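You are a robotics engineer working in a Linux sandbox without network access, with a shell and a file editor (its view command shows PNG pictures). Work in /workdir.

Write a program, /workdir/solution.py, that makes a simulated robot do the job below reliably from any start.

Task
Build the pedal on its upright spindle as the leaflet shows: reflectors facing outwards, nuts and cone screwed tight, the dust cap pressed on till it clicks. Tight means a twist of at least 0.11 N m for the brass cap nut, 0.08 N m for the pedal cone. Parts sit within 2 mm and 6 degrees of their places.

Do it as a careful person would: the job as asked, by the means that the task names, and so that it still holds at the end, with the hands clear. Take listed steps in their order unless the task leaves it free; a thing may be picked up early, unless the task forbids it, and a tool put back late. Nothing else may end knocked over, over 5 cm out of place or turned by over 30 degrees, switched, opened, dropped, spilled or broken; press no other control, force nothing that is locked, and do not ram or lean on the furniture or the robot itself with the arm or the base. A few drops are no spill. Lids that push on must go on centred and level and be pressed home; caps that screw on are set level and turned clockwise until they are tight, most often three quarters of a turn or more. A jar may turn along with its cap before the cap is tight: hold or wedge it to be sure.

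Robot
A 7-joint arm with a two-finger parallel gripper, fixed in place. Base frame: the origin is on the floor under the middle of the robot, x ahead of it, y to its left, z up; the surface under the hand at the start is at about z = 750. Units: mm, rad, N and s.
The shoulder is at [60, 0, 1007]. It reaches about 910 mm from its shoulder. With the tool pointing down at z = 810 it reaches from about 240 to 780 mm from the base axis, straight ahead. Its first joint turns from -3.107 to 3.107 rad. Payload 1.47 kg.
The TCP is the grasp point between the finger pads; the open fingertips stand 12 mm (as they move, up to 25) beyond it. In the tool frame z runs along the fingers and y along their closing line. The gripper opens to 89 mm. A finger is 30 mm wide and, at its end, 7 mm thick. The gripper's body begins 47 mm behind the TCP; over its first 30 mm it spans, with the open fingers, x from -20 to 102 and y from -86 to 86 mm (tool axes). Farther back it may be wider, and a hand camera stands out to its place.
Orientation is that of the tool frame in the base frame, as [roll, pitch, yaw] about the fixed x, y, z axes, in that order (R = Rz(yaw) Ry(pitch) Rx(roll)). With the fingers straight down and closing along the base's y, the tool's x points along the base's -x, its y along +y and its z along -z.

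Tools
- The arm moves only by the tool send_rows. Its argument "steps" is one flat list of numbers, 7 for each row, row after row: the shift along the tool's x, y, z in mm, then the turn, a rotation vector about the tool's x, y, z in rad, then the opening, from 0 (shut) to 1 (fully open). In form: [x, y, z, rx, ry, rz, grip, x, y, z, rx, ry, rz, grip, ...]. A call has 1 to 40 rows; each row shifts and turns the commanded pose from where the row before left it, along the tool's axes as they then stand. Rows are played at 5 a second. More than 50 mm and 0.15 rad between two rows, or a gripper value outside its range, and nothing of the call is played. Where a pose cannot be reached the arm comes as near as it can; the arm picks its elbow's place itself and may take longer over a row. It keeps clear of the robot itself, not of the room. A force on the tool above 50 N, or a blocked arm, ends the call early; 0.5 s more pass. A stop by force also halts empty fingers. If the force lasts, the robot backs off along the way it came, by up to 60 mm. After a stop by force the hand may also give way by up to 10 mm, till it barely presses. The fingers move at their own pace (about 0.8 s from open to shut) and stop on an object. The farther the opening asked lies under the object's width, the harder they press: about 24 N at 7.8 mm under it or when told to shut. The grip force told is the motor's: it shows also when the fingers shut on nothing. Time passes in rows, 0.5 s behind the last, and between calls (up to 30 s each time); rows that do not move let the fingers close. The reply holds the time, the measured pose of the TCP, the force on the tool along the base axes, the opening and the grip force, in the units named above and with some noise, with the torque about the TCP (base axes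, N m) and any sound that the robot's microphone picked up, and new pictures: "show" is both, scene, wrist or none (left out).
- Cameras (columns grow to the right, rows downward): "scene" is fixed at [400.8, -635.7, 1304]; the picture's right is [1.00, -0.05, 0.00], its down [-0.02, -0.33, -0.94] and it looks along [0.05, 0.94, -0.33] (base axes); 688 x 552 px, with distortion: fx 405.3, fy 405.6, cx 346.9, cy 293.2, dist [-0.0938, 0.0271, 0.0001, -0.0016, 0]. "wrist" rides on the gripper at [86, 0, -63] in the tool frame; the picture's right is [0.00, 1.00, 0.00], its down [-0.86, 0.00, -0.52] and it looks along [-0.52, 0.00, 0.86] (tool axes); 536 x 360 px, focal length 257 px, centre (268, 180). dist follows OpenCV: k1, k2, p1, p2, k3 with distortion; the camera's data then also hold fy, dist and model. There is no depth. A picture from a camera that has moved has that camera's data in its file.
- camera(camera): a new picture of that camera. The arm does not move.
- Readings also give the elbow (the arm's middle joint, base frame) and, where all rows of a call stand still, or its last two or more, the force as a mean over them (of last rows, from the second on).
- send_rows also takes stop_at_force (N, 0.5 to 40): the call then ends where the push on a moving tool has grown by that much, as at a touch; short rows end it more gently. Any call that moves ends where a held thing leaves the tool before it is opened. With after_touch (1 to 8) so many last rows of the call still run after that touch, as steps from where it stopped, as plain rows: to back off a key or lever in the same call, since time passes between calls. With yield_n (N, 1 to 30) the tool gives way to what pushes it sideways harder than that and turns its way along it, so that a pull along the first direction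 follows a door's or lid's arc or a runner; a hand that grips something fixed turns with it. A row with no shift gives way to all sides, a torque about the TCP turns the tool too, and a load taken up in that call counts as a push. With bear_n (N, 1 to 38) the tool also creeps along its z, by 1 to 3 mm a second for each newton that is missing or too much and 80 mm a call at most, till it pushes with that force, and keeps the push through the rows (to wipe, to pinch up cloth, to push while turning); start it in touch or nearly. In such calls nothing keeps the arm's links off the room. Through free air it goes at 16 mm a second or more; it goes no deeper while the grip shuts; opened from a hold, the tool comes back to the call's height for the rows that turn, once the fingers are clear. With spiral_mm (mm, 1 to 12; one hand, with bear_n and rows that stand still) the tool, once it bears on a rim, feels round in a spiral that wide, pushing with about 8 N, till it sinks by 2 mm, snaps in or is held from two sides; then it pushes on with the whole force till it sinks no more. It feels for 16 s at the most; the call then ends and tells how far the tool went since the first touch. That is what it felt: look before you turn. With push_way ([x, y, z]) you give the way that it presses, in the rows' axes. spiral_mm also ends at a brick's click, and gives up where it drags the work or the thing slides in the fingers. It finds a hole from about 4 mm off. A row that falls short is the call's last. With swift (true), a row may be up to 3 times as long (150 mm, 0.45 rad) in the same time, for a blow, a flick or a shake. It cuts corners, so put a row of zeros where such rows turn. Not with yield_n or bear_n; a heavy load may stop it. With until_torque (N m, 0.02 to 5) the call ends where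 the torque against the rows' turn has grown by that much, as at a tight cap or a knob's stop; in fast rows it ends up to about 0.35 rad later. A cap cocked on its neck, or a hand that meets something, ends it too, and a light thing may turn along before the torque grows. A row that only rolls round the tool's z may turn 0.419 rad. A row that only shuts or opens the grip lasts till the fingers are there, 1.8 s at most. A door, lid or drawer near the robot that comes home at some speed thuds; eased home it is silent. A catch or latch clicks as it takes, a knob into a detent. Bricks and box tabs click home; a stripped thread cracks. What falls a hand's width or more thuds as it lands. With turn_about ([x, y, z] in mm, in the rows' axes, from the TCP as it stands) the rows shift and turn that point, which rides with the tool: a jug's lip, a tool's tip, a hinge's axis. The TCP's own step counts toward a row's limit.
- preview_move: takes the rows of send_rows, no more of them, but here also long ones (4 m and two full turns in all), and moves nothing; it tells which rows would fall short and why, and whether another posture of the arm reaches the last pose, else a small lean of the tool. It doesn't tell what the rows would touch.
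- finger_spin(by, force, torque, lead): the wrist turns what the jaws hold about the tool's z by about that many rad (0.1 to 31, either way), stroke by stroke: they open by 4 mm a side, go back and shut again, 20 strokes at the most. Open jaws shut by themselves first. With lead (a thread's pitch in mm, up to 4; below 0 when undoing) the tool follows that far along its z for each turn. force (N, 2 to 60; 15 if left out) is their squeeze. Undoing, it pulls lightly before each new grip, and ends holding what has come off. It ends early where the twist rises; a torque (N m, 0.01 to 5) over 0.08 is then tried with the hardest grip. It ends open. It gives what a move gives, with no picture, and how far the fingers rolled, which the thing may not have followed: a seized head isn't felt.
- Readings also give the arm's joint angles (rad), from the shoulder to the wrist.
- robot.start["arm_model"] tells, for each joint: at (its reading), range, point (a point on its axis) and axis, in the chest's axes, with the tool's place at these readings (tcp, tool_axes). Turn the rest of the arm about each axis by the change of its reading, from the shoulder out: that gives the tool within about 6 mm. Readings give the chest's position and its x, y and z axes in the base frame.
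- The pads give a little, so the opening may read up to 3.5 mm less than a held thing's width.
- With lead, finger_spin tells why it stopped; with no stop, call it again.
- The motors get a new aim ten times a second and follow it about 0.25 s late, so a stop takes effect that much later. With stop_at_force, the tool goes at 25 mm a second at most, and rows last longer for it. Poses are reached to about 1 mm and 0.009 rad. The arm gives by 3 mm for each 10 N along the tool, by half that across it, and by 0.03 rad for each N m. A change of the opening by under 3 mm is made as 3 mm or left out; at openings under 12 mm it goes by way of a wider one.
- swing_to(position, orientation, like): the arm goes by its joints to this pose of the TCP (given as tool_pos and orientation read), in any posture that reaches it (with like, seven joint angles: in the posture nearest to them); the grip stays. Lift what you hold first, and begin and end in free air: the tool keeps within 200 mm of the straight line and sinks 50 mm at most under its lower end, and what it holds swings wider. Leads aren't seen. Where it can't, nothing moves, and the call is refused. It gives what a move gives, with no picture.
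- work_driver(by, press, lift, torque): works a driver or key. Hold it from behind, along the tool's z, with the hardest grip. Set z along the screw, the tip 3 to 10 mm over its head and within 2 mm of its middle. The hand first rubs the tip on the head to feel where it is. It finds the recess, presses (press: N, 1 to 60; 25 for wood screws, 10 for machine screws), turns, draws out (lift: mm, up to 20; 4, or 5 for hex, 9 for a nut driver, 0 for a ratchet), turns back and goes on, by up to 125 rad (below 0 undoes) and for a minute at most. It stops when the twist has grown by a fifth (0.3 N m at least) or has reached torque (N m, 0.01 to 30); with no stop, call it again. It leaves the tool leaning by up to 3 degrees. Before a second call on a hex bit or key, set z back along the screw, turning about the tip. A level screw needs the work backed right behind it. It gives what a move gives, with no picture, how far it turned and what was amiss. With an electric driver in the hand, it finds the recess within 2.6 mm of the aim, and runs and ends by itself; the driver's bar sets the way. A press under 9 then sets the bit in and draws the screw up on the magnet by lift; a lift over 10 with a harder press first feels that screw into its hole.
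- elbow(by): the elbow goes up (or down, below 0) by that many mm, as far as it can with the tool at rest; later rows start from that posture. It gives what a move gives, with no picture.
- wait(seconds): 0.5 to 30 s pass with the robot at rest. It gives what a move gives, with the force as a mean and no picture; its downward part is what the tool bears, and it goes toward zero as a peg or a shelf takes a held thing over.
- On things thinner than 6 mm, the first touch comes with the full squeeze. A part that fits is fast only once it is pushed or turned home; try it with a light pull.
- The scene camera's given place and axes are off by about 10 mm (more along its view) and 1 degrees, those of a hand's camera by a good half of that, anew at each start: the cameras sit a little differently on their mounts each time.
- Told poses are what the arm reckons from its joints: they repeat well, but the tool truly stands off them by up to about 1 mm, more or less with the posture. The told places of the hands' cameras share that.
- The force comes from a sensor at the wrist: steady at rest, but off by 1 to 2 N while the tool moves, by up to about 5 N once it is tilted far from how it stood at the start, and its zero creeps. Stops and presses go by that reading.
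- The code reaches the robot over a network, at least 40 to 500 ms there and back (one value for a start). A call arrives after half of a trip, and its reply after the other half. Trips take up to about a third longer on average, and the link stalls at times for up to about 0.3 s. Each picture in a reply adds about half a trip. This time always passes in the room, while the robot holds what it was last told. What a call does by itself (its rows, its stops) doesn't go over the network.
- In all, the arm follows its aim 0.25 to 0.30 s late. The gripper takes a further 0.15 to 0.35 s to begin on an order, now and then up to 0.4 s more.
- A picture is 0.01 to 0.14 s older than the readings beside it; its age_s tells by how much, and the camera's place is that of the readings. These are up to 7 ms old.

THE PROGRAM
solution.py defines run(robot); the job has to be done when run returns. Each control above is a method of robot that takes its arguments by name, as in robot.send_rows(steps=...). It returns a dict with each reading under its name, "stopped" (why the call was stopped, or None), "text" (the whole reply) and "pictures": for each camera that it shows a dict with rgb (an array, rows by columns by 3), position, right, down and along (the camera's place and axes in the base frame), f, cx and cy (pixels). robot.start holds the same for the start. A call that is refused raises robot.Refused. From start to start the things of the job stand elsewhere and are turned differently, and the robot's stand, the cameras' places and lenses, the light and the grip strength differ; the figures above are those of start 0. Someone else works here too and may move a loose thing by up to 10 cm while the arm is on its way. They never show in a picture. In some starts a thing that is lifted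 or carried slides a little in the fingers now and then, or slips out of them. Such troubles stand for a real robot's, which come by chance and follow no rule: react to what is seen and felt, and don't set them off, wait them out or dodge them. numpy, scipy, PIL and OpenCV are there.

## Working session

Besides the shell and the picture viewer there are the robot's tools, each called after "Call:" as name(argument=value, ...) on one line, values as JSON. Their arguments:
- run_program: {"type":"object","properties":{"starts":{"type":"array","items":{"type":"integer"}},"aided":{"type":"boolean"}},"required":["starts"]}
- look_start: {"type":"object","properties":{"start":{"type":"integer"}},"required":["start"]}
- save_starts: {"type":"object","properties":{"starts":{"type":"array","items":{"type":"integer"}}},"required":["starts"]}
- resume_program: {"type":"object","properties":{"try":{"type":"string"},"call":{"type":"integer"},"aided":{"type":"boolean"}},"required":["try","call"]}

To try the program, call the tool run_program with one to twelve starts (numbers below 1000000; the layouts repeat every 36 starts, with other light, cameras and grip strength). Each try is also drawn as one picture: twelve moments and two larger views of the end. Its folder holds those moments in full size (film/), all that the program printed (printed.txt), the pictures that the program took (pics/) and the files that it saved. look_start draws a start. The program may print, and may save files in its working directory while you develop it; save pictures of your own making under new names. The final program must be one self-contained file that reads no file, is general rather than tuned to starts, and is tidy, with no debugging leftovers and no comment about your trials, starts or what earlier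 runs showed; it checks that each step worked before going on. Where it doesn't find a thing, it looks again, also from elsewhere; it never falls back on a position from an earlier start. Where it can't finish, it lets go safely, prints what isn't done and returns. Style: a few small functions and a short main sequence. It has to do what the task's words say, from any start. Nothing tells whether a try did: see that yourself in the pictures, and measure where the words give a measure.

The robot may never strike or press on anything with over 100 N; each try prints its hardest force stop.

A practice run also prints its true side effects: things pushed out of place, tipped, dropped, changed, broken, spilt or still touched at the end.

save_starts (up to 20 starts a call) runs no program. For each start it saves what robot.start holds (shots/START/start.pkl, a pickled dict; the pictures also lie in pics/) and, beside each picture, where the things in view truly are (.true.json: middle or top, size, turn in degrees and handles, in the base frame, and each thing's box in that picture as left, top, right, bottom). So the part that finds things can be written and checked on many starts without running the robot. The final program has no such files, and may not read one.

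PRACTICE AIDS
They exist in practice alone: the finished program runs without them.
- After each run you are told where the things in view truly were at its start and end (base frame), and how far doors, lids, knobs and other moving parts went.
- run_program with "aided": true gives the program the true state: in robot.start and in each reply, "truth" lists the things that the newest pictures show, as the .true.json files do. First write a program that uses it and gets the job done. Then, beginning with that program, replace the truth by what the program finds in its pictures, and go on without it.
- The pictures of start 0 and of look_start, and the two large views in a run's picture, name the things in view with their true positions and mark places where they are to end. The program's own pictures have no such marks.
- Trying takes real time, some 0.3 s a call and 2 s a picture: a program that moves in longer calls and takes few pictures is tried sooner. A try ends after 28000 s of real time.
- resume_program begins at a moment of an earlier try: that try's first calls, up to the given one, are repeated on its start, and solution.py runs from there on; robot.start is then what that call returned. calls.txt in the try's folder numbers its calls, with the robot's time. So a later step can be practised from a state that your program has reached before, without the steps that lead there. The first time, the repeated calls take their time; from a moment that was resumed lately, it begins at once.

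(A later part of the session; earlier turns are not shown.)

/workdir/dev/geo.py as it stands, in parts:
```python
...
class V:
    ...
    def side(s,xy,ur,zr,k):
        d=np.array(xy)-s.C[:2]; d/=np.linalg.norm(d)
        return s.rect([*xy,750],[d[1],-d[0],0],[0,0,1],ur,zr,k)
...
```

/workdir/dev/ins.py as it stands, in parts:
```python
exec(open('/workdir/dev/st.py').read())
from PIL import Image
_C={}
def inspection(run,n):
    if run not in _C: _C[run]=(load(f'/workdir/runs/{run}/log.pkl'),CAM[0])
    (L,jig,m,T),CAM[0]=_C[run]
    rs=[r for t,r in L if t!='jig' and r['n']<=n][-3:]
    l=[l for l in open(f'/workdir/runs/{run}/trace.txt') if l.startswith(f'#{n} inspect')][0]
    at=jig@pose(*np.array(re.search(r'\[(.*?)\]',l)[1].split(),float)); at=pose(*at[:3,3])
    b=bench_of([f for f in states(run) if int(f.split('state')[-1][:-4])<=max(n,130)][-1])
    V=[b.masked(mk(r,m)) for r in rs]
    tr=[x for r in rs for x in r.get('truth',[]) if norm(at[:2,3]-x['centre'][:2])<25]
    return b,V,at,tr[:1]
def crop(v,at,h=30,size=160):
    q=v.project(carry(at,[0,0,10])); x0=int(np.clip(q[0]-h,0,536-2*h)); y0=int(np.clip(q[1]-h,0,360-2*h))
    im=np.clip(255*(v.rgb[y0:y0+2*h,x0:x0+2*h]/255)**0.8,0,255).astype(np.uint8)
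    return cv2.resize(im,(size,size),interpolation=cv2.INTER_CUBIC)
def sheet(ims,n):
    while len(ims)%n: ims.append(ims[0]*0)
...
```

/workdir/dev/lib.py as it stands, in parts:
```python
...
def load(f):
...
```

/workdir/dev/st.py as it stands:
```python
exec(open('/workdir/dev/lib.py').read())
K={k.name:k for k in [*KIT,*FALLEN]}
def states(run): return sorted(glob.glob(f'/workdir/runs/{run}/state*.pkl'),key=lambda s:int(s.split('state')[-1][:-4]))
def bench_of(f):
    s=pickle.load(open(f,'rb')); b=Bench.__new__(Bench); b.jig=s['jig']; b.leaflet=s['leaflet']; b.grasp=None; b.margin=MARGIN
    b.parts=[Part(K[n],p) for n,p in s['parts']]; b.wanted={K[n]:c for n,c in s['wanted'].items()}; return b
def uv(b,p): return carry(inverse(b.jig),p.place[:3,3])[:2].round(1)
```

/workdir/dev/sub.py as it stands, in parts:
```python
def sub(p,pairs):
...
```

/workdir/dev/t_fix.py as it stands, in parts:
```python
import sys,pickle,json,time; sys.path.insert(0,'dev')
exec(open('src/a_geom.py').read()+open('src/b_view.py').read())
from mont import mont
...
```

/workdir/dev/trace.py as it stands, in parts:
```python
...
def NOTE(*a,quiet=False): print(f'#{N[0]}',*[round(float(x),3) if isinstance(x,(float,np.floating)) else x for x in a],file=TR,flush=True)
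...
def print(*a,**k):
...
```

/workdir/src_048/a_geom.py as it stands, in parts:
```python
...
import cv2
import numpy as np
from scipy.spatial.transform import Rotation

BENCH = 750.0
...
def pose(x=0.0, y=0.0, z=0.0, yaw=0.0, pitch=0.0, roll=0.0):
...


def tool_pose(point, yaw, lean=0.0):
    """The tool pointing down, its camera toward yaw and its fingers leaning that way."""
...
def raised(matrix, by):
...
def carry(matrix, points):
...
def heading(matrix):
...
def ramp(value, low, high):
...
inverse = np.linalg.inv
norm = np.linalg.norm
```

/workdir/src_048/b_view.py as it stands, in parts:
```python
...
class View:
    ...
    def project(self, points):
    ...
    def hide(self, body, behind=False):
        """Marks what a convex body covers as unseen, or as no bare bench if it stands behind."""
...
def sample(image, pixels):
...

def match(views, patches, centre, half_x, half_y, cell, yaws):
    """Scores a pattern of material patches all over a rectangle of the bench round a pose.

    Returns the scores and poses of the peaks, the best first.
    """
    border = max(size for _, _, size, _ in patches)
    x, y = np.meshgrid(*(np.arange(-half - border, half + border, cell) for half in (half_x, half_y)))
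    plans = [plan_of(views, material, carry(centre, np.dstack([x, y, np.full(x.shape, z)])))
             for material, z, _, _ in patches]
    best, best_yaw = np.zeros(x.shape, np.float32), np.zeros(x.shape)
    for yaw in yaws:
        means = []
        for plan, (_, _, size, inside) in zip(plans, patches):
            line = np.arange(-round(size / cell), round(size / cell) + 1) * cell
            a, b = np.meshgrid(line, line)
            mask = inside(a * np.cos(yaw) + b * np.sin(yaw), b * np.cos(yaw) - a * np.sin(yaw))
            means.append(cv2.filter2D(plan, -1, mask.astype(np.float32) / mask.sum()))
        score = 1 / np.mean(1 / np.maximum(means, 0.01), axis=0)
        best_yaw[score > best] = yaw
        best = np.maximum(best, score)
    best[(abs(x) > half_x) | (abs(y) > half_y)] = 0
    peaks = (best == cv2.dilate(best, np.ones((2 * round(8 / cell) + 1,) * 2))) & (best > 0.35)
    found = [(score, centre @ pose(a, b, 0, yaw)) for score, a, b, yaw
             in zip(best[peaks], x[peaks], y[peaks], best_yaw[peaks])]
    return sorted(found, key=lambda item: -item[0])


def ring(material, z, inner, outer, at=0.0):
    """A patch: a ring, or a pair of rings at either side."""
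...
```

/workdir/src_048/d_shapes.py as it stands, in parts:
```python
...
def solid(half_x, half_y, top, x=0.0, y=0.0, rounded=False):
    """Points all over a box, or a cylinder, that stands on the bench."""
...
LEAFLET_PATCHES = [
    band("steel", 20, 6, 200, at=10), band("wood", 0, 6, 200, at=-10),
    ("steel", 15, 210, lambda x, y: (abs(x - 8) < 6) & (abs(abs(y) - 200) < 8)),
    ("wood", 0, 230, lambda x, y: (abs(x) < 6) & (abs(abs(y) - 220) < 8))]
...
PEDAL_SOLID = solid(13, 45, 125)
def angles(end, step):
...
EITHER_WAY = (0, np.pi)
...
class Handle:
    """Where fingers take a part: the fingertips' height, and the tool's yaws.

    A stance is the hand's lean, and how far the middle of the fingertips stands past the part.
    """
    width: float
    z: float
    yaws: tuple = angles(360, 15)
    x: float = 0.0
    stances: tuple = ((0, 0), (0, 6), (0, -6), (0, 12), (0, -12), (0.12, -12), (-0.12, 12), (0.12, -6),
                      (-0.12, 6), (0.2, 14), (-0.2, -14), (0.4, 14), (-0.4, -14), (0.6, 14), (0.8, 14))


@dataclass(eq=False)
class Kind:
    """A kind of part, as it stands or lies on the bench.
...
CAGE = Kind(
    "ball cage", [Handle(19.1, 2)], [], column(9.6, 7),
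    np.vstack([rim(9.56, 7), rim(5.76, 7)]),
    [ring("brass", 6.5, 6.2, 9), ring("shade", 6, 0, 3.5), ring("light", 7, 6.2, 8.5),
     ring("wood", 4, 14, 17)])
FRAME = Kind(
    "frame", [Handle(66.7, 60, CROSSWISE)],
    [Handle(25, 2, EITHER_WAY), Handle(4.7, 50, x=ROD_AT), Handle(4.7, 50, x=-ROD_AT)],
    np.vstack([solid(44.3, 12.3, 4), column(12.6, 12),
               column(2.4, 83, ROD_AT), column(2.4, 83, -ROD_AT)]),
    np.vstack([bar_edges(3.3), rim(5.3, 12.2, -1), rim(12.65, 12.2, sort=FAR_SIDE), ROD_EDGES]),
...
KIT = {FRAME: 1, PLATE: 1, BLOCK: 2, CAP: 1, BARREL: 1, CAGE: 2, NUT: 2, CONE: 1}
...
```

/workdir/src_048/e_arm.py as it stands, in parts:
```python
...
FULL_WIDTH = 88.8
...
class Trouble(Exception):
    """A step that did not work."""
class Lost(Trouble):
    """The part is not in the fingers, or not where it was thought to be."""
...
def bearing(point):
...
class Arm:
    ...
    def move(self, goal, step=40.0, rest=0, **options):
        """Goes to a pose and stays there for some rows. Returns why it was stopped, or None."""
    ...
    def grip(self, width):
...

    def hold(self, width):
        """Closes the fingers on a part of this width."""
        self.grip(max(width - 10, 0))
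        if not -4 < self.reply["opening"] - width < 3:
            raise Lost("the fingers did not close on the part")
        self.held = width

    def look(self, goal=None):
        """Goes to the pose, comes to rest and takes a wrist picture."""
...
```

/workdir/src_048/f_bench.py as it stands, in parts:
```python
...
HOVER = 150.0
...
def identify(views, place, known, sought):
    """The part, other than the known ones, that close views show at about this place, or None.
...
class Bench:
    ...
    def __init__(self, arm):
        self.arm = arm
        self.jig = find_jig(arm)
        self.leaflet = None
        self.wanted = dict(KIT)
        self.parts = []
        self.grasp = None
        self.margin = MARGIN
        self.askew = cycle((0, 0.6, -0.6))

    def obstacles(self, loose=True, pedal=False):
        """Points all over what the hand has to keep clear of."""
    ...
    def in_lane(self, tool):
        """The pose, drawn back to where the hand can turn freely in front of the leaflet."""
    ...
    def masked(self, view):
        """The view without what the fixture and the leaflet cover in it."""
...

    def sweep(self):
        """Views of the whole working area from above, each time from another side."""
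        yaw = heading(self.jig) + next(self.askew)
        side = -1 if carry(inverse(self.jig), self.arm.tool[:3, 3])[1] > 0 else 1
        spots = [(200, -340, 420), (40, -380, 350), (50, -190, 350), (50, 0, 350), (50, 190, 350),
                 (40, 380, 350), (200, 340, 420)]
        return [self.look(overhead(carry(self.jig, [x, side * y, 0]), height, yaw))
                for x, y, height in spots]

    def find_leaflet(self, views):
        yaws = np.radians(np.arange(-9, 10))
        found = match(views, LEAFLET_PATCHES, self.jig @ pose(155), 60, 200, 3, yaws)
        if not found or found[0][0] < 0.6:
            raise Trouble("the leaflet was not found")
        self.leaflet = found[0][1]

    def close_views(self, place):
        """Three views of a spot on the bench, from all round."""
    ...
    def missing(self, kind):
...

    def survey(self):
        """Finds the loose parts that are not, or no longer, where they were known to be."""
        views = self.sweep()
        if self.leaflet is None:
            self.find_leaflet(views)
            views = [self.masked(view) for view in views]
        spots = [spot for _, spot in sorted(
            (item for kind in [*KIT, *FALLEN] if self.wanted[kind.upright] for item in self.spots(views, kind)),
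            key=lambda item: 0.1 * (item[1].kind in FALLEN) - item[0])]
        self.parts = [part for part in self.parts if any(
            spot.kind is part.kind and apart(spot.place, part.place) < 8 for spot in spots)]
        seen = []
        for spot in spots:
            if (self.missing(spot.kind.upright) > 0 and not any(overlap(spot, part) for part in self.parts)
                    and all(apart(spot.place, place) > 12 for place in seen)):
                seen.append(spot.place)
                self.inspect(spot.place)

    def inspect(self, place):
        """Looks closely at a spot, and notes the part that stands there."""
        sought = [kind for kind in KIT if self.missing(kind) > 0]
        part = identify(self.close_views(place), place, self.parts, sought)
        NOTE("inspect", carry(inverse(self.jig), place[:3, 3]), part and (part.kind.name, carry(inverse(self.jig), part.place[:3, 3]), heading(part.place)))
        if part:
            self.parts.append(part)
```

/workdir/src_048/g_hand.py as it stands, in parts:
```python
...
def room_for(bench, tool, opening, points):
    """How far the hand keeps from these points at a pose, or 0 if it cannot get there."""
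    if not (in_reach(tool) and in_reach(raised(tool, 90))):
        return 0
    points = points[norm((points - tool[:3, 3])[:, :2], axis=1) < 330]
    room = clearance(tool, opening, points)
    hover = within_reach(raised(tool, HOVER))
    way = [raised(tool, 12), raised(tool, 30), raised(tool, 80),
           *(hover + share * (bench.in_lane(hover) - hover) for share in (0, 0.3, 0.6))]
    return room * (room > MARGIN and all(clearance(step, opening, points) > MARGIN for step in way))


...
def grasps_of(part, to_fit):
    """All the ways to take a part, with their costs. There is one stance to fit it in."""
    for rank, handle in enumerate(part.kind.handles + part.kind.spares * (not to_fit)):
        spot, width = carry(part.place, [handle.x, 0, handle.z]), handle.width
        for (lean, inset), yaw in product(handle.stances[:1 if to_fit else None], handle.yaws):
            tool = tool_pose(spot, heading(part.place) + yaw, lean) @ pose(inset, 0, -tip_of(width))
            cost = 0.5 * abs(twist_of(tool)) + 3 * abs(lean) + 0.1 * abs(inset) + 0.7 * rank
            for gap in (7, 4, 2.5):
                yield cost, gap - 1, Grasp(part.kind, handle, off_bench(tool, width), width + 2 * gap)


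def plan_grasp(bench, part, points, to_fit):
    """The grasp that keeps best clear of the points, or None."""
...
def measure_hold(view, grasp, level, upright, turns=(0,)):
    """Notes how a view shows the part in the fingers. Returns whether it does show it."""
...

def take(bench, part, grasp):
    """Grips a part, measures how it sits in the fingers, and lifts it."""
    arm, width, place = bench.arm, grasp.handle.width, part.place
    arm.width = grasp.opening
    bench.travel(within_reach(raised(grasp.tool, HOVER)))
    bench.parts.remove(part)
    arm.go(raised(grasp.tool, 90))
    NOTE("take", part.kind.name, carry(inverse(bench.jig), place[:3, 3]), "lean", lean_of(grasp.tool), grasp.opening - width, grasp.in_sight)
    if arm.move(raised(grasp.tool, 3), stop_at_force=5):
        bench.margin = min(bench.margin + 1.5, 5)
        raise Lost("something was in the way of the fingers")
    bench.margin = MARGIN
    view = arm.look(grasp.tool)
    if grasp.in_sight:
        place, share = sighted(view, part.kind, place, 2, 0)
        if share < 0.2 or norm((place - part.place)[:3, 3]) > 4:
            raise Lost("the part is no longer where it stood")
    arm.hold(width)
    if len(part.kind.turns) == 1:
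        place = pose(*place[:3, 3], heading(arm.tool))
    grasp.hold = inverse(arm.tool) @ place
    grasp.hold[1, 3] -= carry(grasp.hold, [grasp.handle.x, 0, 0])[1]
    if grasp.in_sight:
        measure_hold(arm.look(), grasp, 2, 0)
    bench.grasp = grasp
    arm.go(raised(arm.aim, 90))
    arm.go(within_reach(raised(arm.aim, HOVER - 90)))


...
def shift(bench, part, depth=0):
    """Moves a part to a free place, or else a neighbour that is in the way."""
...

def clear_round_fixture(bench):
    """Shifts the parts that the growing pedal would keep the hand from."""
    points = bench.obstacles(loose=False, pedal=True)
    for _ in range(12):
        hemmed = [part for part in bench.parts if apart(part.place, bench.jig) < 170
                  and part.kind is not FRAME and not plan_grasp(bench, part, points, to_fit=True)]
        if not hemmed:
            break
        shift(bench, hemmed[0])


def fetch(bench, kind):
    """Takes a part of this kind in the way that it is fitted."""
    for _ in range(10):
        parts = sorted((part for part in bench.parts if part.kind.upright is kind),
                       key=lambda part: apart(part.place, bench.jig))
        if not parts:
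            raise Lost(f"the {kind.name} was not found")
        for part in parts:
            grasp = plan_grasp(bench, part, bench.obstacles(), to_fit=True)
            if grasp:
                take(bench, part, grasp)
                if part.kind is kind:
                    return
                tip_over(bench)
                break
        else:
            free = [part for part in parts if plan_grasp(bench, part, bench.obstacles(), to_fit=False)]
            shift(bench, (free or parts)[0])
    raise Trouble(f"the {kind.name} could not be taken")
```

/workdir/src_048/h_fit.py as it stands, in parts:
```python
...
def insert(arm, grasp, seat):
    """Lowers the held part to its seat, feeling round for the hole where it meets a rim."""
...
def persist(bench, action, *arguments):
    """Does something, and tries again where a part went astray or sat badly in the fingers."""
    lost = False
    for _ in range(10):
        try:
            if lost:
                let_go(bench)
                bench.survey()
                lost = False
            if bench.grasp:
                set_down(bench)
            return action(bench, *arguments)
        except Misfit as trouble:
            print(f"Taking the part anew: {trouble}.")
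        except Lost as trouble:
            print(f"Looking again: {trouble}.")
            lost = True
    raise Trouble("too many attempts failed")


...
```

View /workdir/pics/a.png

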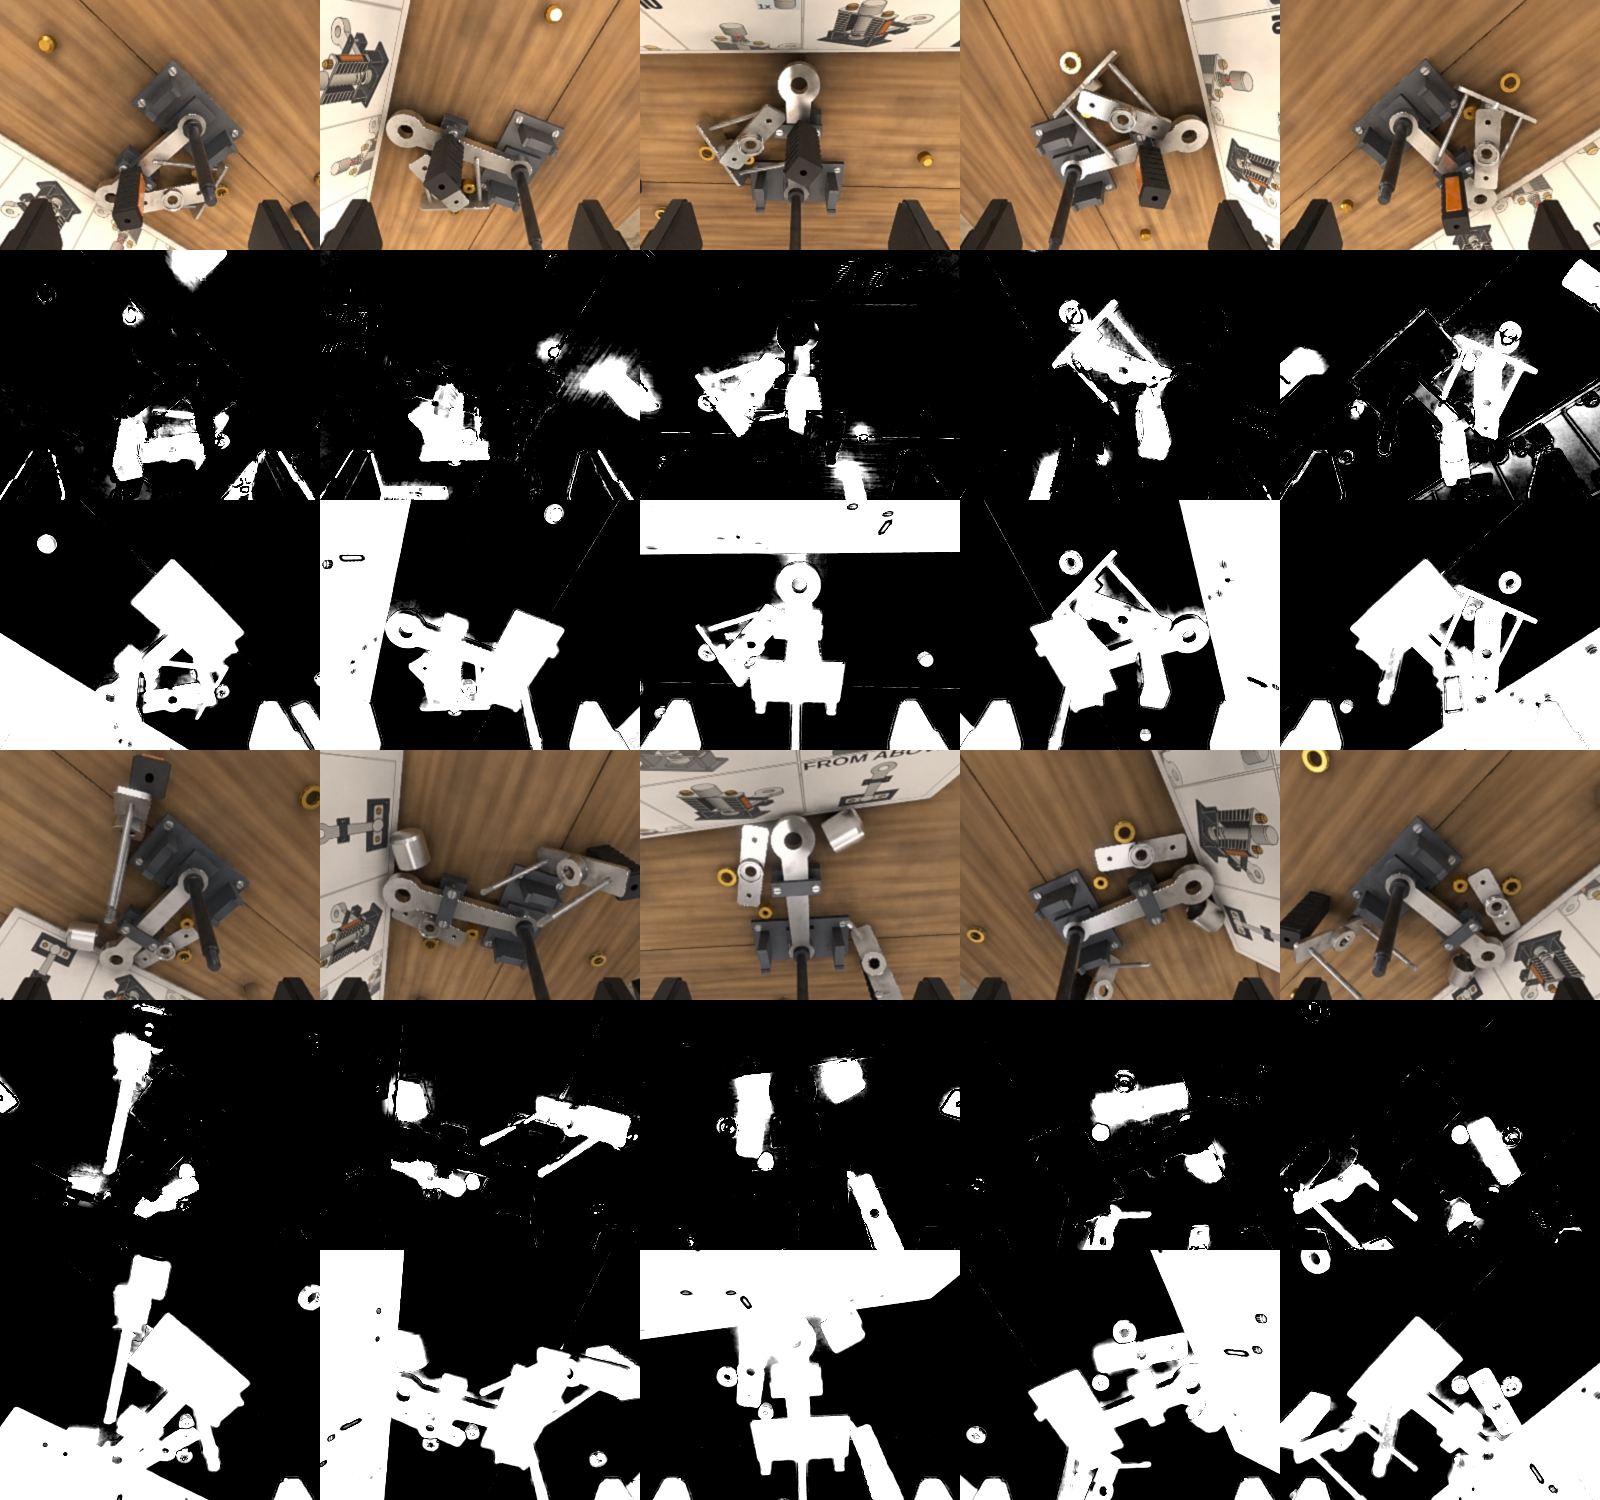

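```bash
cd /workdir && cat > dev/ring.py <<'E'
exec(open('/workdir/dev/ins.py').read())
from scipy import ndimage
from scipy.spatial import cKDTree
def rings(run):
    L,jig,m,T=load(f'/workdir/runs/{run}/log.pkl'); R={}
    for t,r in L:
        if t.startswith('ring'): R.setdefault(t.split(':')[0],[]).append(r)
    return [bench_of(f) for f in states(run)],m,list(R.items())
RUNS=[r.split('/')[-1] for r in sorted(glob.glob('/workdir/runs/049_*'))]

def novelty(view, before):
    """How much each pixel differs from an earlier view from about the same pose, shadows aside."""
    square = carry(view.tool, solid(60, 60, 0)[[0, 38, -39, -1]]) * [1, 1, 0] + [0, 0, BENCH + 15]
    square = np.array([(view.eye[0] + x, view.eye[1] + y, BENCH + 15) for x in (-50, 50) for y in (-50, 50)])
    warp = cv2.getPerspectiveTransform(*(np.float32(v.project(square)) for v in (before, view)))
    tone = cv2.warpPerspective(before.tone, warp, view.clear.shape[::-1], borderMode=cv2.BORDER_REPLICATE)
    step = view.tone - np.clip(view.tone, cv2.erode(tone, None), cv2.dilate(tone, None))
    return np.float32(np.maximum(ramp(step.std(2), 0.02, 0.06), ramp(abs(step.mean(2) + 0.08), 0.16, 0.3)))

def hull(b,views,before,th=0.6):
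    grid = carry(b.jig, np.stack(np.mgrid[-110:200:2, -150:150:2, 1:110:2], axis=-1))
    flat = grid.reshape(-1, 150*55, 3)
    wood=np.zeros(flat.shape[:2],np.float32); new=wood.copy(); seen=wood.copy()
    for v,a in zip(views,before):
        px=v.project(flat); clear=v.clear*a.clear
        wood=np.maximum(wood,sample(v.maps['wood'],px)); new+=sample(novelty(v,a)*clear,px); seen+=sample(clear,px)
    full=((wood<0.5)&(new>np.maximum(th*seen,2.3))).reshape(grid.shape[:3])
    return grid,full
E
cat > dev/t_x.py <<'E'
exec(open('/workdir/dev/ring.py').read())
import matplotlib; matplotlib.use('Agg')
ims=[]
for run in RUNS[0:12]:
  B,m,R=rings(run)
  A=[mk(r,m) for r in R[0][1]]
  for i in (int(sys.argv[1]),):
    b=B[i]; V=[mk(r,m) for r in R[i][1]]
    t=time.time(); grid,full=hull(b,V,A); 
    h=(full*np.arange(1,56)).max(2)*2
    im=cv2.applyColorMap(np.uint8(np.clip(h*2.4,0,255)),cv2.COLORMAP_JET)[...,::-1].copy(); im[h==0]=0
    for p in carry(inverse(b.jig),b.obstacles()):
        x,y=int((p[0]+110)/2),int((p[1]+150)/2)
        if 0<=x<155 and 0<=y<150 and h[x,y]==0: im[x,y]=70
    ims.append(cv2.resize(V[3].rgb.astype(np.uint8)[0:300,118:418],(260,260)))
    ims.append(cv2.resize(im[::-1,::-1],(260,260),interpolation=cv2.INTER_NEAREST))
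    print(run,R[i][0],full.sum(),round(time.time()-t,1))
sheet(ims,6)
E
python3 dev/t_x.py 1 2>&1| cut -c1-200 | tail -14
```

```text
Traceback (most recent call last):
  File "/workdir/dev/t_x.py", line 2, in <module>
    import matplotlib; matplotlib.use('Agg')
    ^^^^^^^^^^^^^^^^^
ModuleNotFoundError: No module named 'matplotlib'
```

```bash
cd /workdir && sed -i '/matplotlib/d' dev/t_x.py && sed -i '/solid(60, 60, 0)/d' dev/ring.py && python3 dev/t_x.py 1 2>&1| cut -c1-200 | tail -14
```

```text
049_start200 ring1 frame 4566 0.5
049_start201 ring1 frame 1996 0.4
049_start202 ring1 frame 2148 0.4
049_start203 ring1 frame 4486 0.4
049_start205 ring1 frame 5418 0.4
049_start206 ring1 frame 3186 0.4
049_start207 ring1 frame 4264 0.4
049_start209 ring1 frame 1738 0.4
049_start211 ring1 frame 6344 0.4
049_start213 ring1 frame 1508 0.4
049_start214 ring1 frame 2191 0.4
049_start215 ring1 frame 1698 0.4
```

View /workdir/pics/a.png

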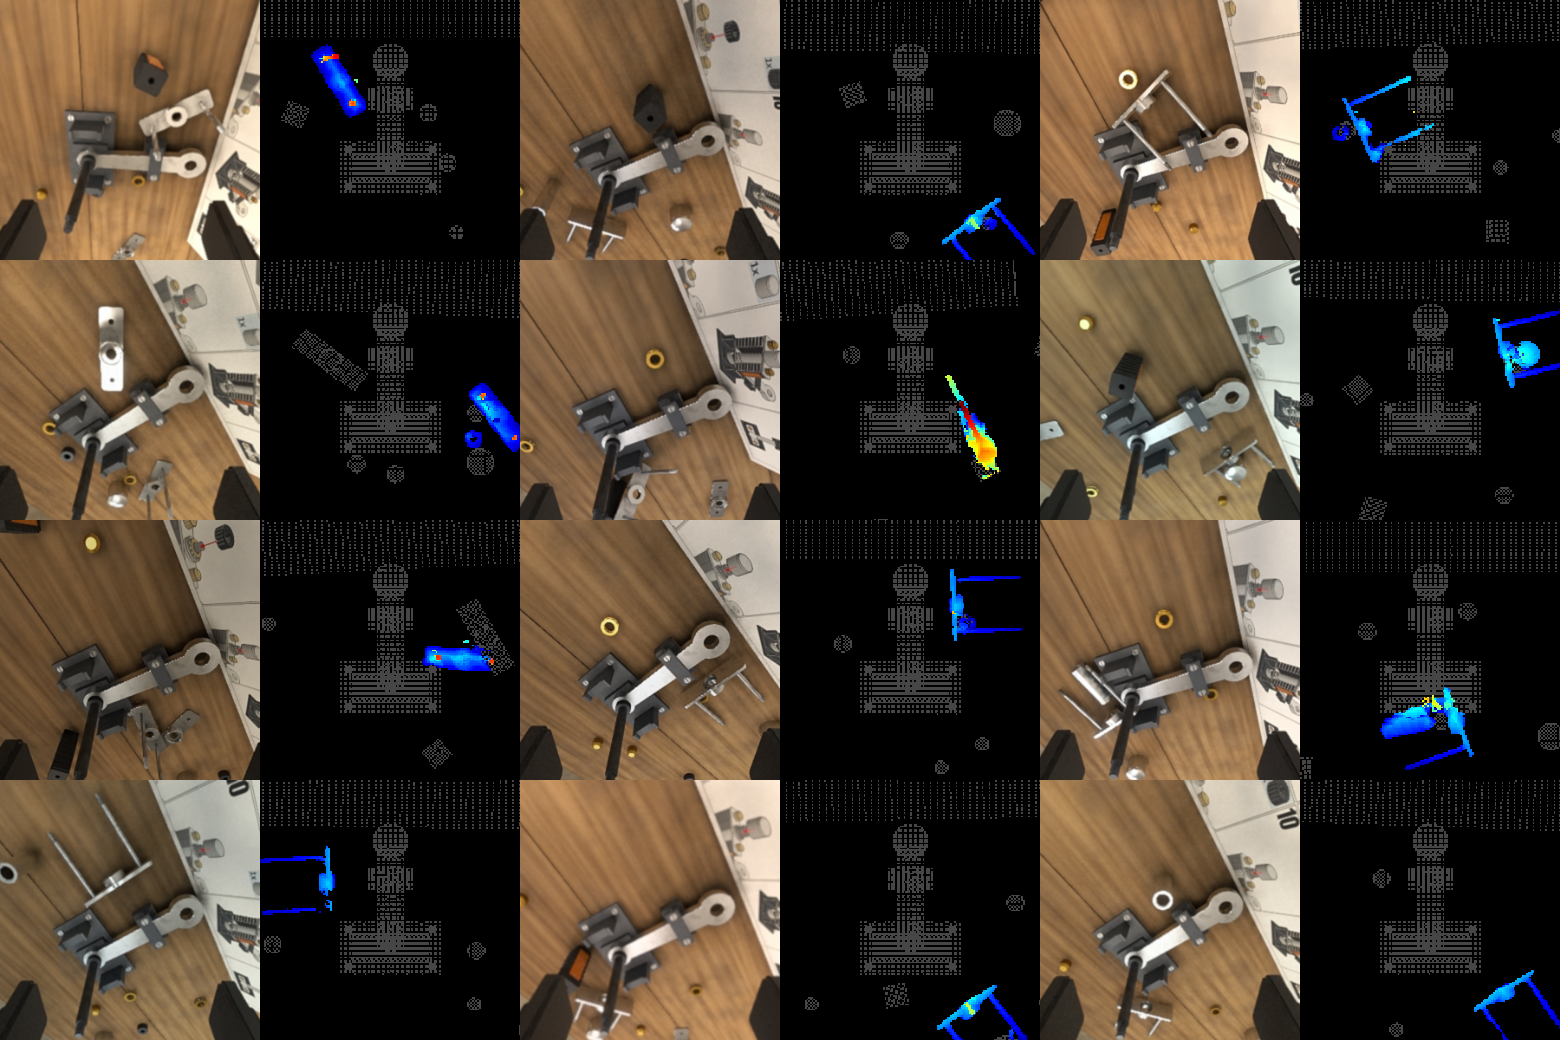

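```bash
cd /workdir && cat >> dev/ring.py <<'E'

def lumps(b,views,before):
    grid = carry(b.jig, np.stack(np.mgrid[-200:280:2.5, -560:560:2.5, 1:110:2.5], axis=-1))
    flat = grid.reshape(len(grid), -1, 3)
    wood=np.zeros(flat.shape[:2],np.float32); new=wood.copy(); seen=wood.copy()
    for v,a in zip(views,before):
        for p in b.parts: v.hide(carry(p.place,p.kind.solid*[1.15,1.15,1]))
        px=v.project(flat); clear=v.clear*a.clear
        wood=np.maximum(wood,sample(v.maps['wood'],px)); new+=sample(novelty(v,a)*clear,px); seen+=sample(clear,px)
    full=((wood<0.6)&(new>np.maximum(0.55*seen,1.5))).reshape(grid.shape[:3])
    lab,n=ndimage.label(full,np.ones((3,3,3))); size=np.bincount(lab[full]); order=np.argsort(-size)[:4]
    return [grid[lab==i] for i in order if size[i]>20]
def topview(b,L,c=(50,0),k=3):
    im=np.zeros((130,130,3),np.uint8)
    for p in carry(inverse(b.jig),b.obstacles()):
        x,y=int((p[0]-c[0])/2.5+65),int((p[1]-c[1])/2.5+65)
        if 0<=x<130 and 0<=y<130: im[x,y]=70
    for l in L:
        l=carry(inverse(b.jig),l)
        for p in l[np.argsort(l[:,2])]:
            x,y=int((p[0]-c[0])/2.5+65.01),int((p[1]-c[1])/2.5+65.01)
            if 0<=x<130 and 0<=y<130: im[x,y]=cv2.applyColorMap(np.uint8([[min(p[2]*2.4,255)]]),cv2.COLORMAP_JET)[0,0,::-1]
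    return cv2.resize(im[::-1,::-1],None,fx=k,fy=k,interpolation=cv2.INTER_NEAREST)
E
cat > dev/t_x.py <<'E'
exec(open('/workdir/dev/ring.py').read())
ims=[]
for run in ('048_start228','048_start230'):
    L,jig,m,T=load(f'/workdir/runs/{run}/log.pkl'); b=bench_of(states(run)[-1]); b.parts=[p for p in b.parts if p.kind is not FRAME]
    S=[r for t,r in L if t.endswith('sweep')]; S=[S[i:i+7] for i in range(0,len(S),7)]
    key=lambda v: carry(inverse(jig),v.eye)[1]
    A,V=[sorted((mk(r,m) for r in s),key=key) for s in (S[0],S[3])]
    print([np.round(norm(a.eye-v.eye),1) for a,v in zip(A,V)],[carry(inverse(jig),v.eye).round() for v in V])
    t=time.time(); Ls=lumps(b,V,A); print(time.time()-t,[(len(l),carry(inverse(jig),l.mean(0)).round()) for l in Ls])
    ims.append(topview(b,Ls))
    for v,a in list(zip(V,A))[2:5]:
        ims.append(cv2.resize(np.dstack([np.uint8(255*novelty(v,a)*v.clear*(1-v.maps['wood']))]*3)[:,88:448],(390,390)))
sheet(ims,4)
E
python3 dev/t_x.py 1 2>&1| cut -c1-400 | tail -14
```

```text
[np.float64(0.4), np.float64(1.5), np.float64(1.0), np.float64(1.3), np.float64(0.5), np.float64(1.1), np.float64(0.8)] [array([   5., -379.,  345.]), array([  71., -339.,  416.]), array([  85., -188.,  346.]), array([ 85.,   2., 345.]), array([ 84., 192., 345.]), array([242., 342., 414.]), array([ 75., 382., 345.])]
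2.0646824836730957 [(388, array([ 60., 350.,  12.])), (312, array([129.,  33.,  69.])), (232, array([118.,  48.,  32.])), (222, array([ 0., -0., 36.]))]
[np.float64(0.7), np.float64(1.0), np.float64(0.8), np.float64(2.6), np.float64(2.6), np.float64(0.7), np.float64(1.2)] [array([  75., -371.,  352.]), array([ 158., -331.,  422.]), array([  86., -182.,  352.]), array([ 87.,   8., 350.]), array([ 87., 199., 350.]), array([158., 349., 422.]), array([ 77., 389., 351.])]
1.8679392337799072 [(2982, array([ 3., 57., 26.])), (1973, array([ -35., -171.,    9.])), (231, array([ 1.,  3., 36.])), (122, array([12., 27., 71.]))]
```

View /workdir/pics/a.png

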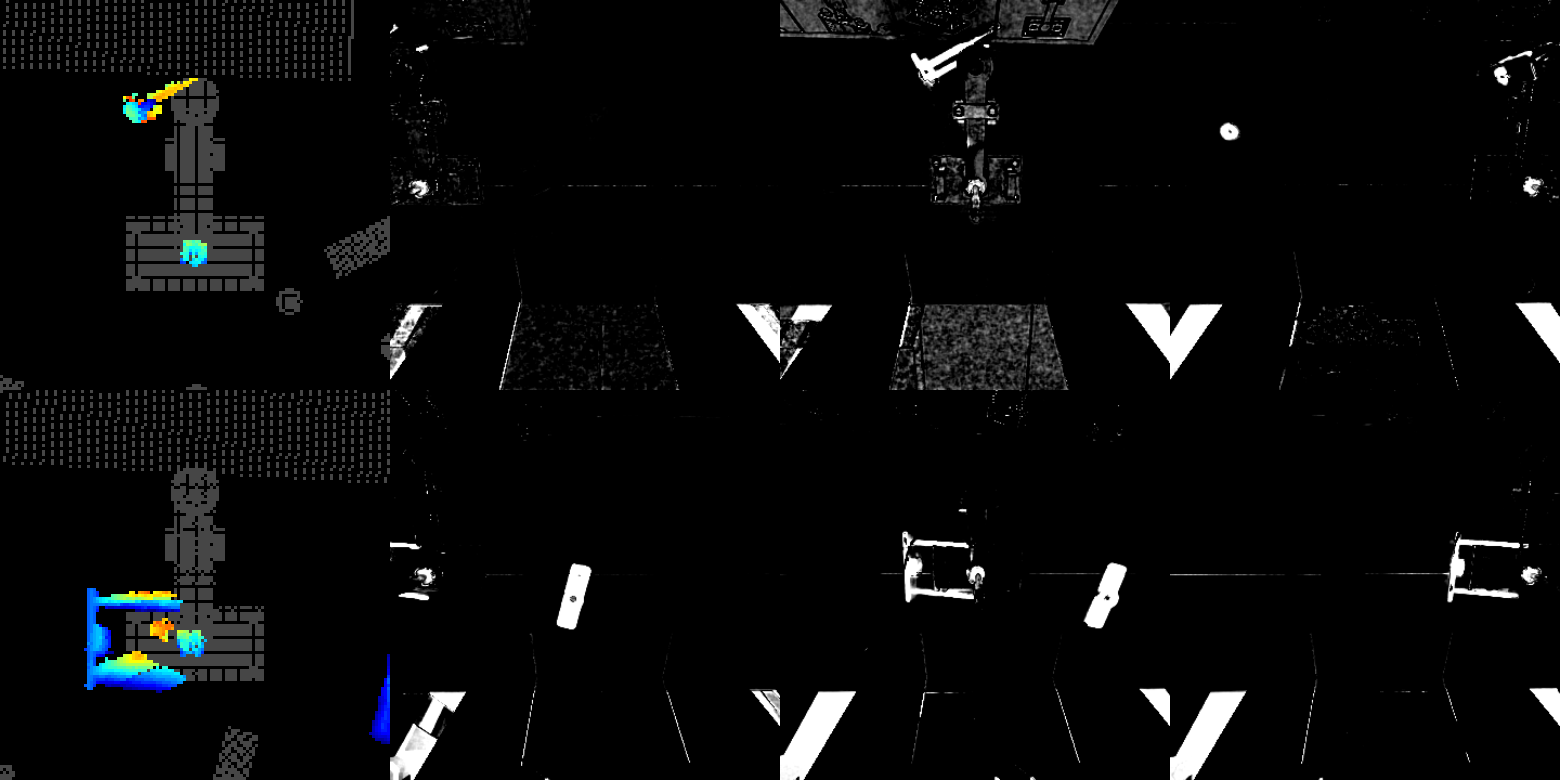

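```bash
cd /workdir && cat dev/sub.py && cat > /tmp/e.py <<'E'
import sys; sys.path.insert(0,'/workdir/dev')
from sub import sub
sub('src/a_geom.py',[("import numpy as np\n","import numpy as np\nfrom scipy import ndimage\n")])
sub('src/b_view.py',[('''def match(views, patches,''','''def novelty(view, before):
    """How much each pixel differs from an earlier view from about the same pose, shadows aside."""
    square = np.array([(x, y, 15) for x in (-50, 50) for y in (-50, 50)]) + [*view.eye[:2], BENCH]
    warp = cv2.getPerspectiveTransform(*(np.float32(each.project(square)) for each in (before, view)))
    tone = cv2.warpPerspective(before.tone, warp, view.clear.shape[::-1])
    tone += np.median(view.tone - tone, axis=(0, 1))
    step = view.tone - np.clip(view.tone, cv2.erode(tone, None), cv2.dilate(tone, None))
    return np.maximum(ramp(step.std(2), 0.02, 0.06), ramp(abs(step.mean(2) + 0.08), 0.16, 0.3))


def may_be_filled(views, points):
    """Which points none of the views shows the bench through."""
    return np.all([sample(cv2.erode(view.maps["wood"], None), view.project(points)) < 0.3
                   for view in views], axis=0)


def lumps(views, earlier, grid):
    """The points of a grid that things fill which earlier views did not show; the largest first."""
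    points, new, seen = grid.reshape(len(grid), -1, 3), 0.0, 0.0
    for view in views:
        before, pixels = min(earlier, key=lambda other: norm(other.eye - view.eye)), view.project(points)
        new = new + sample(view.clear * novelty(view, before), pixels)
        seen = seen + sample(view.clear, pixels)
    filled = (may_be_filled(views, points) & (new > 0.4 * seen + 0.8)).reshape(grid.shape[:3])
    labels = ndimage.label(ndimage.binary_dilation(filled, np.ones((3, 3, 3))))[0] * filled
    sizes = np.bincount(labels[filled])
    return [grid[labels == label] for label in np.argsort(-sizes)[:4] if sizes[label] > 40]


def match(views, patches,''')])
sub('src/d_shapes.py',[('''(0.6, 14), (0.8, 14))
''','''(0.6, 14), (0.8, 14))
    y: float = 0.0
''')])
sub('src/f_bench.py',[('''        self.askew = cycle((0, 0.6, -0.6))
''','''        self.askew = cycle((0.6, -0.6, 0))
        self.first_views = self.overview()
        self.leaflet = find_leaflet(self.first_views[:7], self.jig)
        self.survey([self.masked(view) for view in self.first_views[:7]])
'''),
('''    def sweep(self):
        """Views of the whole working area from above, each time from another side."""
        yaw = heading(self.jig) + next(self.askew)
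''','''    def sweep(self, askew):
        """Views of the whole working area from above, with the camera turned by askew."""
        yaw = heading(self.jig) + askew
'''),
('''    def find_leaflet(self, views):
        yaws = np.radians(np.arange(-9, 10))
        found = match(views, LEAFLET_PATCHES, self.jig @ pose(155), 60, 200, 3, yaws)
        if not found or found[0][0] < 0.6:
            raise Trouble("the leaflet was not found")
        self.leaflet = found[0][1]
''','''    def overview(self):
        """Views of the working area, and of the fixture from all round: the same ones each time."""
        self.arm.width, above = FULL_WIDTH, carry(self.jig, [50, 0, HOVER + 35])
        return self.sweep(0) + [self.look(self.in_lane(tool_pose(above, bearing(above) + twist) @ pose(60)))
                                for twist in (-2.4, -1.2, 0, 1.2, 2.4)]
'''),
('''@dataclass(eq=False)
class Part:''','''def find_leaflet(views, jig):
    found = match(views, LEAFLET_PATCHES, jig @ pose(155), 60, 200, 3, np.radians(np.arange(-9, 10)))
    if not found or found[0][0] < 0.6:
        raise Trouble("the leaflet was not found")
    return found[0][1]


@dataclass(eq=False)
class Part:'''),
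('''    def survey(self):
        """Finds the loose parts that are not, or no longer, where they were known to be."""
        views = self.sweep()
        if self.leaflet is None:
            self.find_leaflet(views)
            views = [self.masked(view) for view in views]
''','''    def survey(self, views):
        """Finds the loose parts that are not, or no longer, where they were known to be."""
'''),
('''        """Looks closely at a spot, and notes the part that stands there."""
        sought = [kind for kind in KIT if self.missing(kind) > 0]
        part = identify(self.close_views(place), place, self.parts, sought)
''','''        """Looks closely at a spot, and notes the part that stands there. Returns the views."""
        views, sought = self.close_views(place), [kind for kind in KIT if self.missing(kind) > 0]
        part = identify(views, place, self.parts, sought)
'''),
('''        if part:
            self.parts.append(part)
''','''        if part:
            self.parts.append(part)
        return views

    def strays(self):
        """The shapes of what has come to lie somewhere since the start, and is no known part."""
        views = self.overview()
        built = Part(CAGE, raised(self.jig, 34))
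        known = [carry(part.place, part.kind.solid * 1.15) for part in [built, *self.parts]]
        for view, body in product(views, known + [carry(self.jig, PEDAL_SOLID * 1.05)] * (self.wanted[FRAME] == 0)):
            view.hide(body)
        grid = np.stack(np.mgrid[-200:280:2.5, -560:560:2.5, 1:110:2.5], axis=-1)
        return lumps(views, self.first_views, carry(self.jig, grid))
''')])
sub('src/g_hand.py',[("[handle.x, 0, handle.z]","[handle.x, handle.y, handle.z]"),
("+ 0.7 * rank","+ np.log1p(rank)"),
("[grasp.handle.x, 0, 0]","[grasp.handle.x, grasp.handle.y, 0]"),
('''    arm.hold(width)
    if len''','''    arm.hold(width, known=part.kind.edges is not None)
    if len'''),
('''        measure_hold(arm.look(), grasp, 2, 0)
    bench.grasp = grasp
''','''        measure_hold(arm.look(), grasp, 2, 0)
    if part.kind.edges is None:
        work_free(bench)
    bench.grasp = grasp
'''),
('''def take(bench, part, grasp):''','''def work_free(bench):
    """Lifts the held part gently, and draws it away from the fixture for as long as it is caught."""
    arm = bench.arm
    away = bench.jig[:2, 1] * np.sign(carry(inverse(bench.jig), arm.tool[:3, 3])[1])
    for _ in range(4):
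        if not arm.move(raised(arm.aim, 40), step=5, stop_at_force=6):
            return
        arm.move(pose(*15 * away, -3) @ arm.tool, step=5, stop_at_force=6)
    raise Lost("the part is caught")


def take(bench, part, grasp):'''),
('''def clear_round_fixture(bench):''','''def stray_part(lump, points):
    """A lump as a part, with handles where the fingers close on much of it and on none of the points."""
    place = pose(*(lump.min(0) + lump.max(0))[:2] / 2, lump[:, 2].min() - 1)
    shape, points = lump - place[:3, 3], points[norm(points - place[:3, 3], axis=1) < 120] - place[:3, 3]
    rated = []
    for spot, yaw, inset in product(shape[::len(shape) // 40 + 1], angles(180, 15), (0, -10, 10)):
        tips = pose(*spot[:2], max(spot[2] - 6, 1), yaw) @ pose(inset)
        x, y, z = carry(inverse(tips), shape).T
        between = (abs(x) < 17) & (abs(y) < 25) & (z > -2)
        width, tips = np.ptp(y[between]) + 2, tips @ pose(y=(y[between].min() + y[between].max()) / 2)
        if not (abs(carry(inverse(tips), points) - [0, 0, 25]) < [15, width / 2, 25]).all(1).any():
            pad = (between & (abs(x) < 13) & (z > 0) & (z < 20)).sum() / width
            rated.append((min(pad / 16, 1) - norm(spot - shape.mean(0)) / 100,
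                          Handle(width, tips[2, 3], (yaw, yaw + np.pi), tips[0, 3], ((0, 0),), tips[1, 3])))
    handles = [handle for _, handle in sorted(rated, key=lambda item: -item[0])]
    return Part(Kind("stray part", handles, [], shape, None, [], EITHER_WAY), place)


def recover_stray(bench):
    """Looks for a part that lies on or against something, and moves it to where it can lie flat."""
    count = len(bench.parts)
    for lump in bench.strays():
        NOTE("lump", len(lump), carry(inverse(bench.jig), lump.mean(0)), np.ptp(lump, axis=0))
        views = bench.inspect(pose(*(lump.min(0) + lump.max(0))[:2] / 2, BENCH))
        lump = lump[may_be_filled(views, lump[:, None])[:, 0]]
        if len(bench.parts) > count:
            return True
        if len(lump) > 40:
            bench.parts.append(stray_part(lump, bench.obstacles()))
            shift(bench, bench.parts[-1])
            break
    return False


def clear_round_fixture(bench):'''),
('''        if not parts:
            raise Lost(f"the {kind.name} was not found")
        for part in parts:
''','''        if not parts:
            if recover_stray(bench):
                continue
            raise Lost(f"the {kind.name} was not found")
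        for part in parts:
''')])
sub('src/e_arm.py',[('''    def hold(self, width):
        """Closes the fingers on a part of this width."""
        self.grip(max(width - 10, 0))
        if not -4 < self.reply["opening"] - width < 3:
''','''    def hold(self, width, known=True):
        """Closes the fingers on a part of this width, or less wide if it is not known."""
        self.grip(max(width - 10, 0) if known else 0)
        if not known:
            width = max(self.reply["opening"], 6)
        if not -4 < self.reply["opening"] - width < 3:
''')])
sub('src/h_fit.py',[('''                bench.survey()
                lost''','''                bench.survey(bench.sweep(next(bench.askew)))
                lost'''),('''        bench.survey()
        for step''','''        for step''')])
E
python3 /tmp/e.py
cat > dev/t_x.py <<'E'
exec(open('/workdir/dev/ring.py').read().split('def novelty')[0]); exec('def topview'+open('/workdir/dev/ring.py').read().split('def topview')[1])
ims=[]
for run in RUNS[0:12]:
  B,m,R=rings(run)
  for i in (int(sys.argv[1]),):
    b=B[i]; V=[mk(r,m) for r in R[i][1]]; b.first_views=[mk(r,m) for r in R[i-1][1]]; b.overview=lambda:V
    t=time.time(); Ls=b.strays(); t1=time.time()-t
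    im=topview(b,Ls,k=2); g=None
    if Ls:
        p=stray_part(Ls[0],b.obstacles()); b.parts.append(p); t2=time.time()-t
        g=plan_grasp(b,p,b.obstacles(),False)
    if g:
        T=inverse(b.jig)@g.tool
        for s in (-1,1):
            q=carry(T,[(x,s*(g.opening/2+y),0) for x,y in((-15,0),(15,0),(15,7),(-15,7))])
            cv2.polylines(im,[np.int32(np.c_[129-(q[:,1]/2.5+65),129-((q[:,0]-50)/2.5+65)]*2+1)],True,(255,255,255))
    ims.append(cv2.resize(V[3].rgb.astype(np.uint8)[0:300,118:418],(260,260))); ims.append(im)
    print(run,R[i][0],[len(l) for l in Ls],round(t1,1),round(time.time()-t,1),g and (len(p.kind.handles),p.kind.handles.index(g.handle),'w',round(g.handle.width),round(g.opening),'z',round(p.place[2,3]-BENCH+g.handle.z)))
sheet(ims,6)
E
python3 dev/t_x.py 1 2>&1| cut -c1-200 | tail -14
```

```text
def sub(p,pairs):
    s=open(p).read()
    for a,b in pairs:
        assert s.count(a)==1,(p,a,s.count(a))
        s=s.replace(a,b)
    open(p,'w').write(s)
049_start200 ring1 frame [3044] 2.2 26.7 (1175, 1025, 'w', 9, 23, 'z', 45)
049_start201 ring1 frame [1582] 2.5 8.4 (1139, 3, 'w', 21, 35, 'z', 15)
049_start202 ring1 frame [1595, 105] 2.3 7.5 (931, 1, 'w', 23, 37, 'z', 12)
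049_start203 ring1 frame [2593, 282, 64] 2.2 12.1 (989, 0, 'w', 34, 42, 'z', 2)
049_start205 ring1 frame [2903] 2.3 17.2 (664, 182, 'w', 34, 48, 'z', 48)
049_start206 ring1 frame [785, 570] 2.2 6.3 (355, 4, 'w', 42, 56, 'z', 2)
049_start207 ring1 frame [2813, 43] 2.3 20.4 (659, 584, 'w', 20, 34, 'z', 30)
049_start209 ring1 frame [1472] 2.3 18.2 (1167, 311, 'w', 9, 23, 'z', 2)
049_start211 ring1 frame [3850, 50] 2.1 18.8 (558, 308, 'w', 13, 27, 'z', 1)
049_start213 ring1 frame [1288] 2.1 5.9 (1439, 0, 'w', 23, 37, 'z', 10)
049_start214 ring1 frame [1827, 42] 2.1 6.6 (1312, 0, 'w', 20, 34, 'z', 12)
049_start215 ring1 frame [1471] 2.1 6.1 (1440, 0, 'w', 21, 35, 'z', 8)
```

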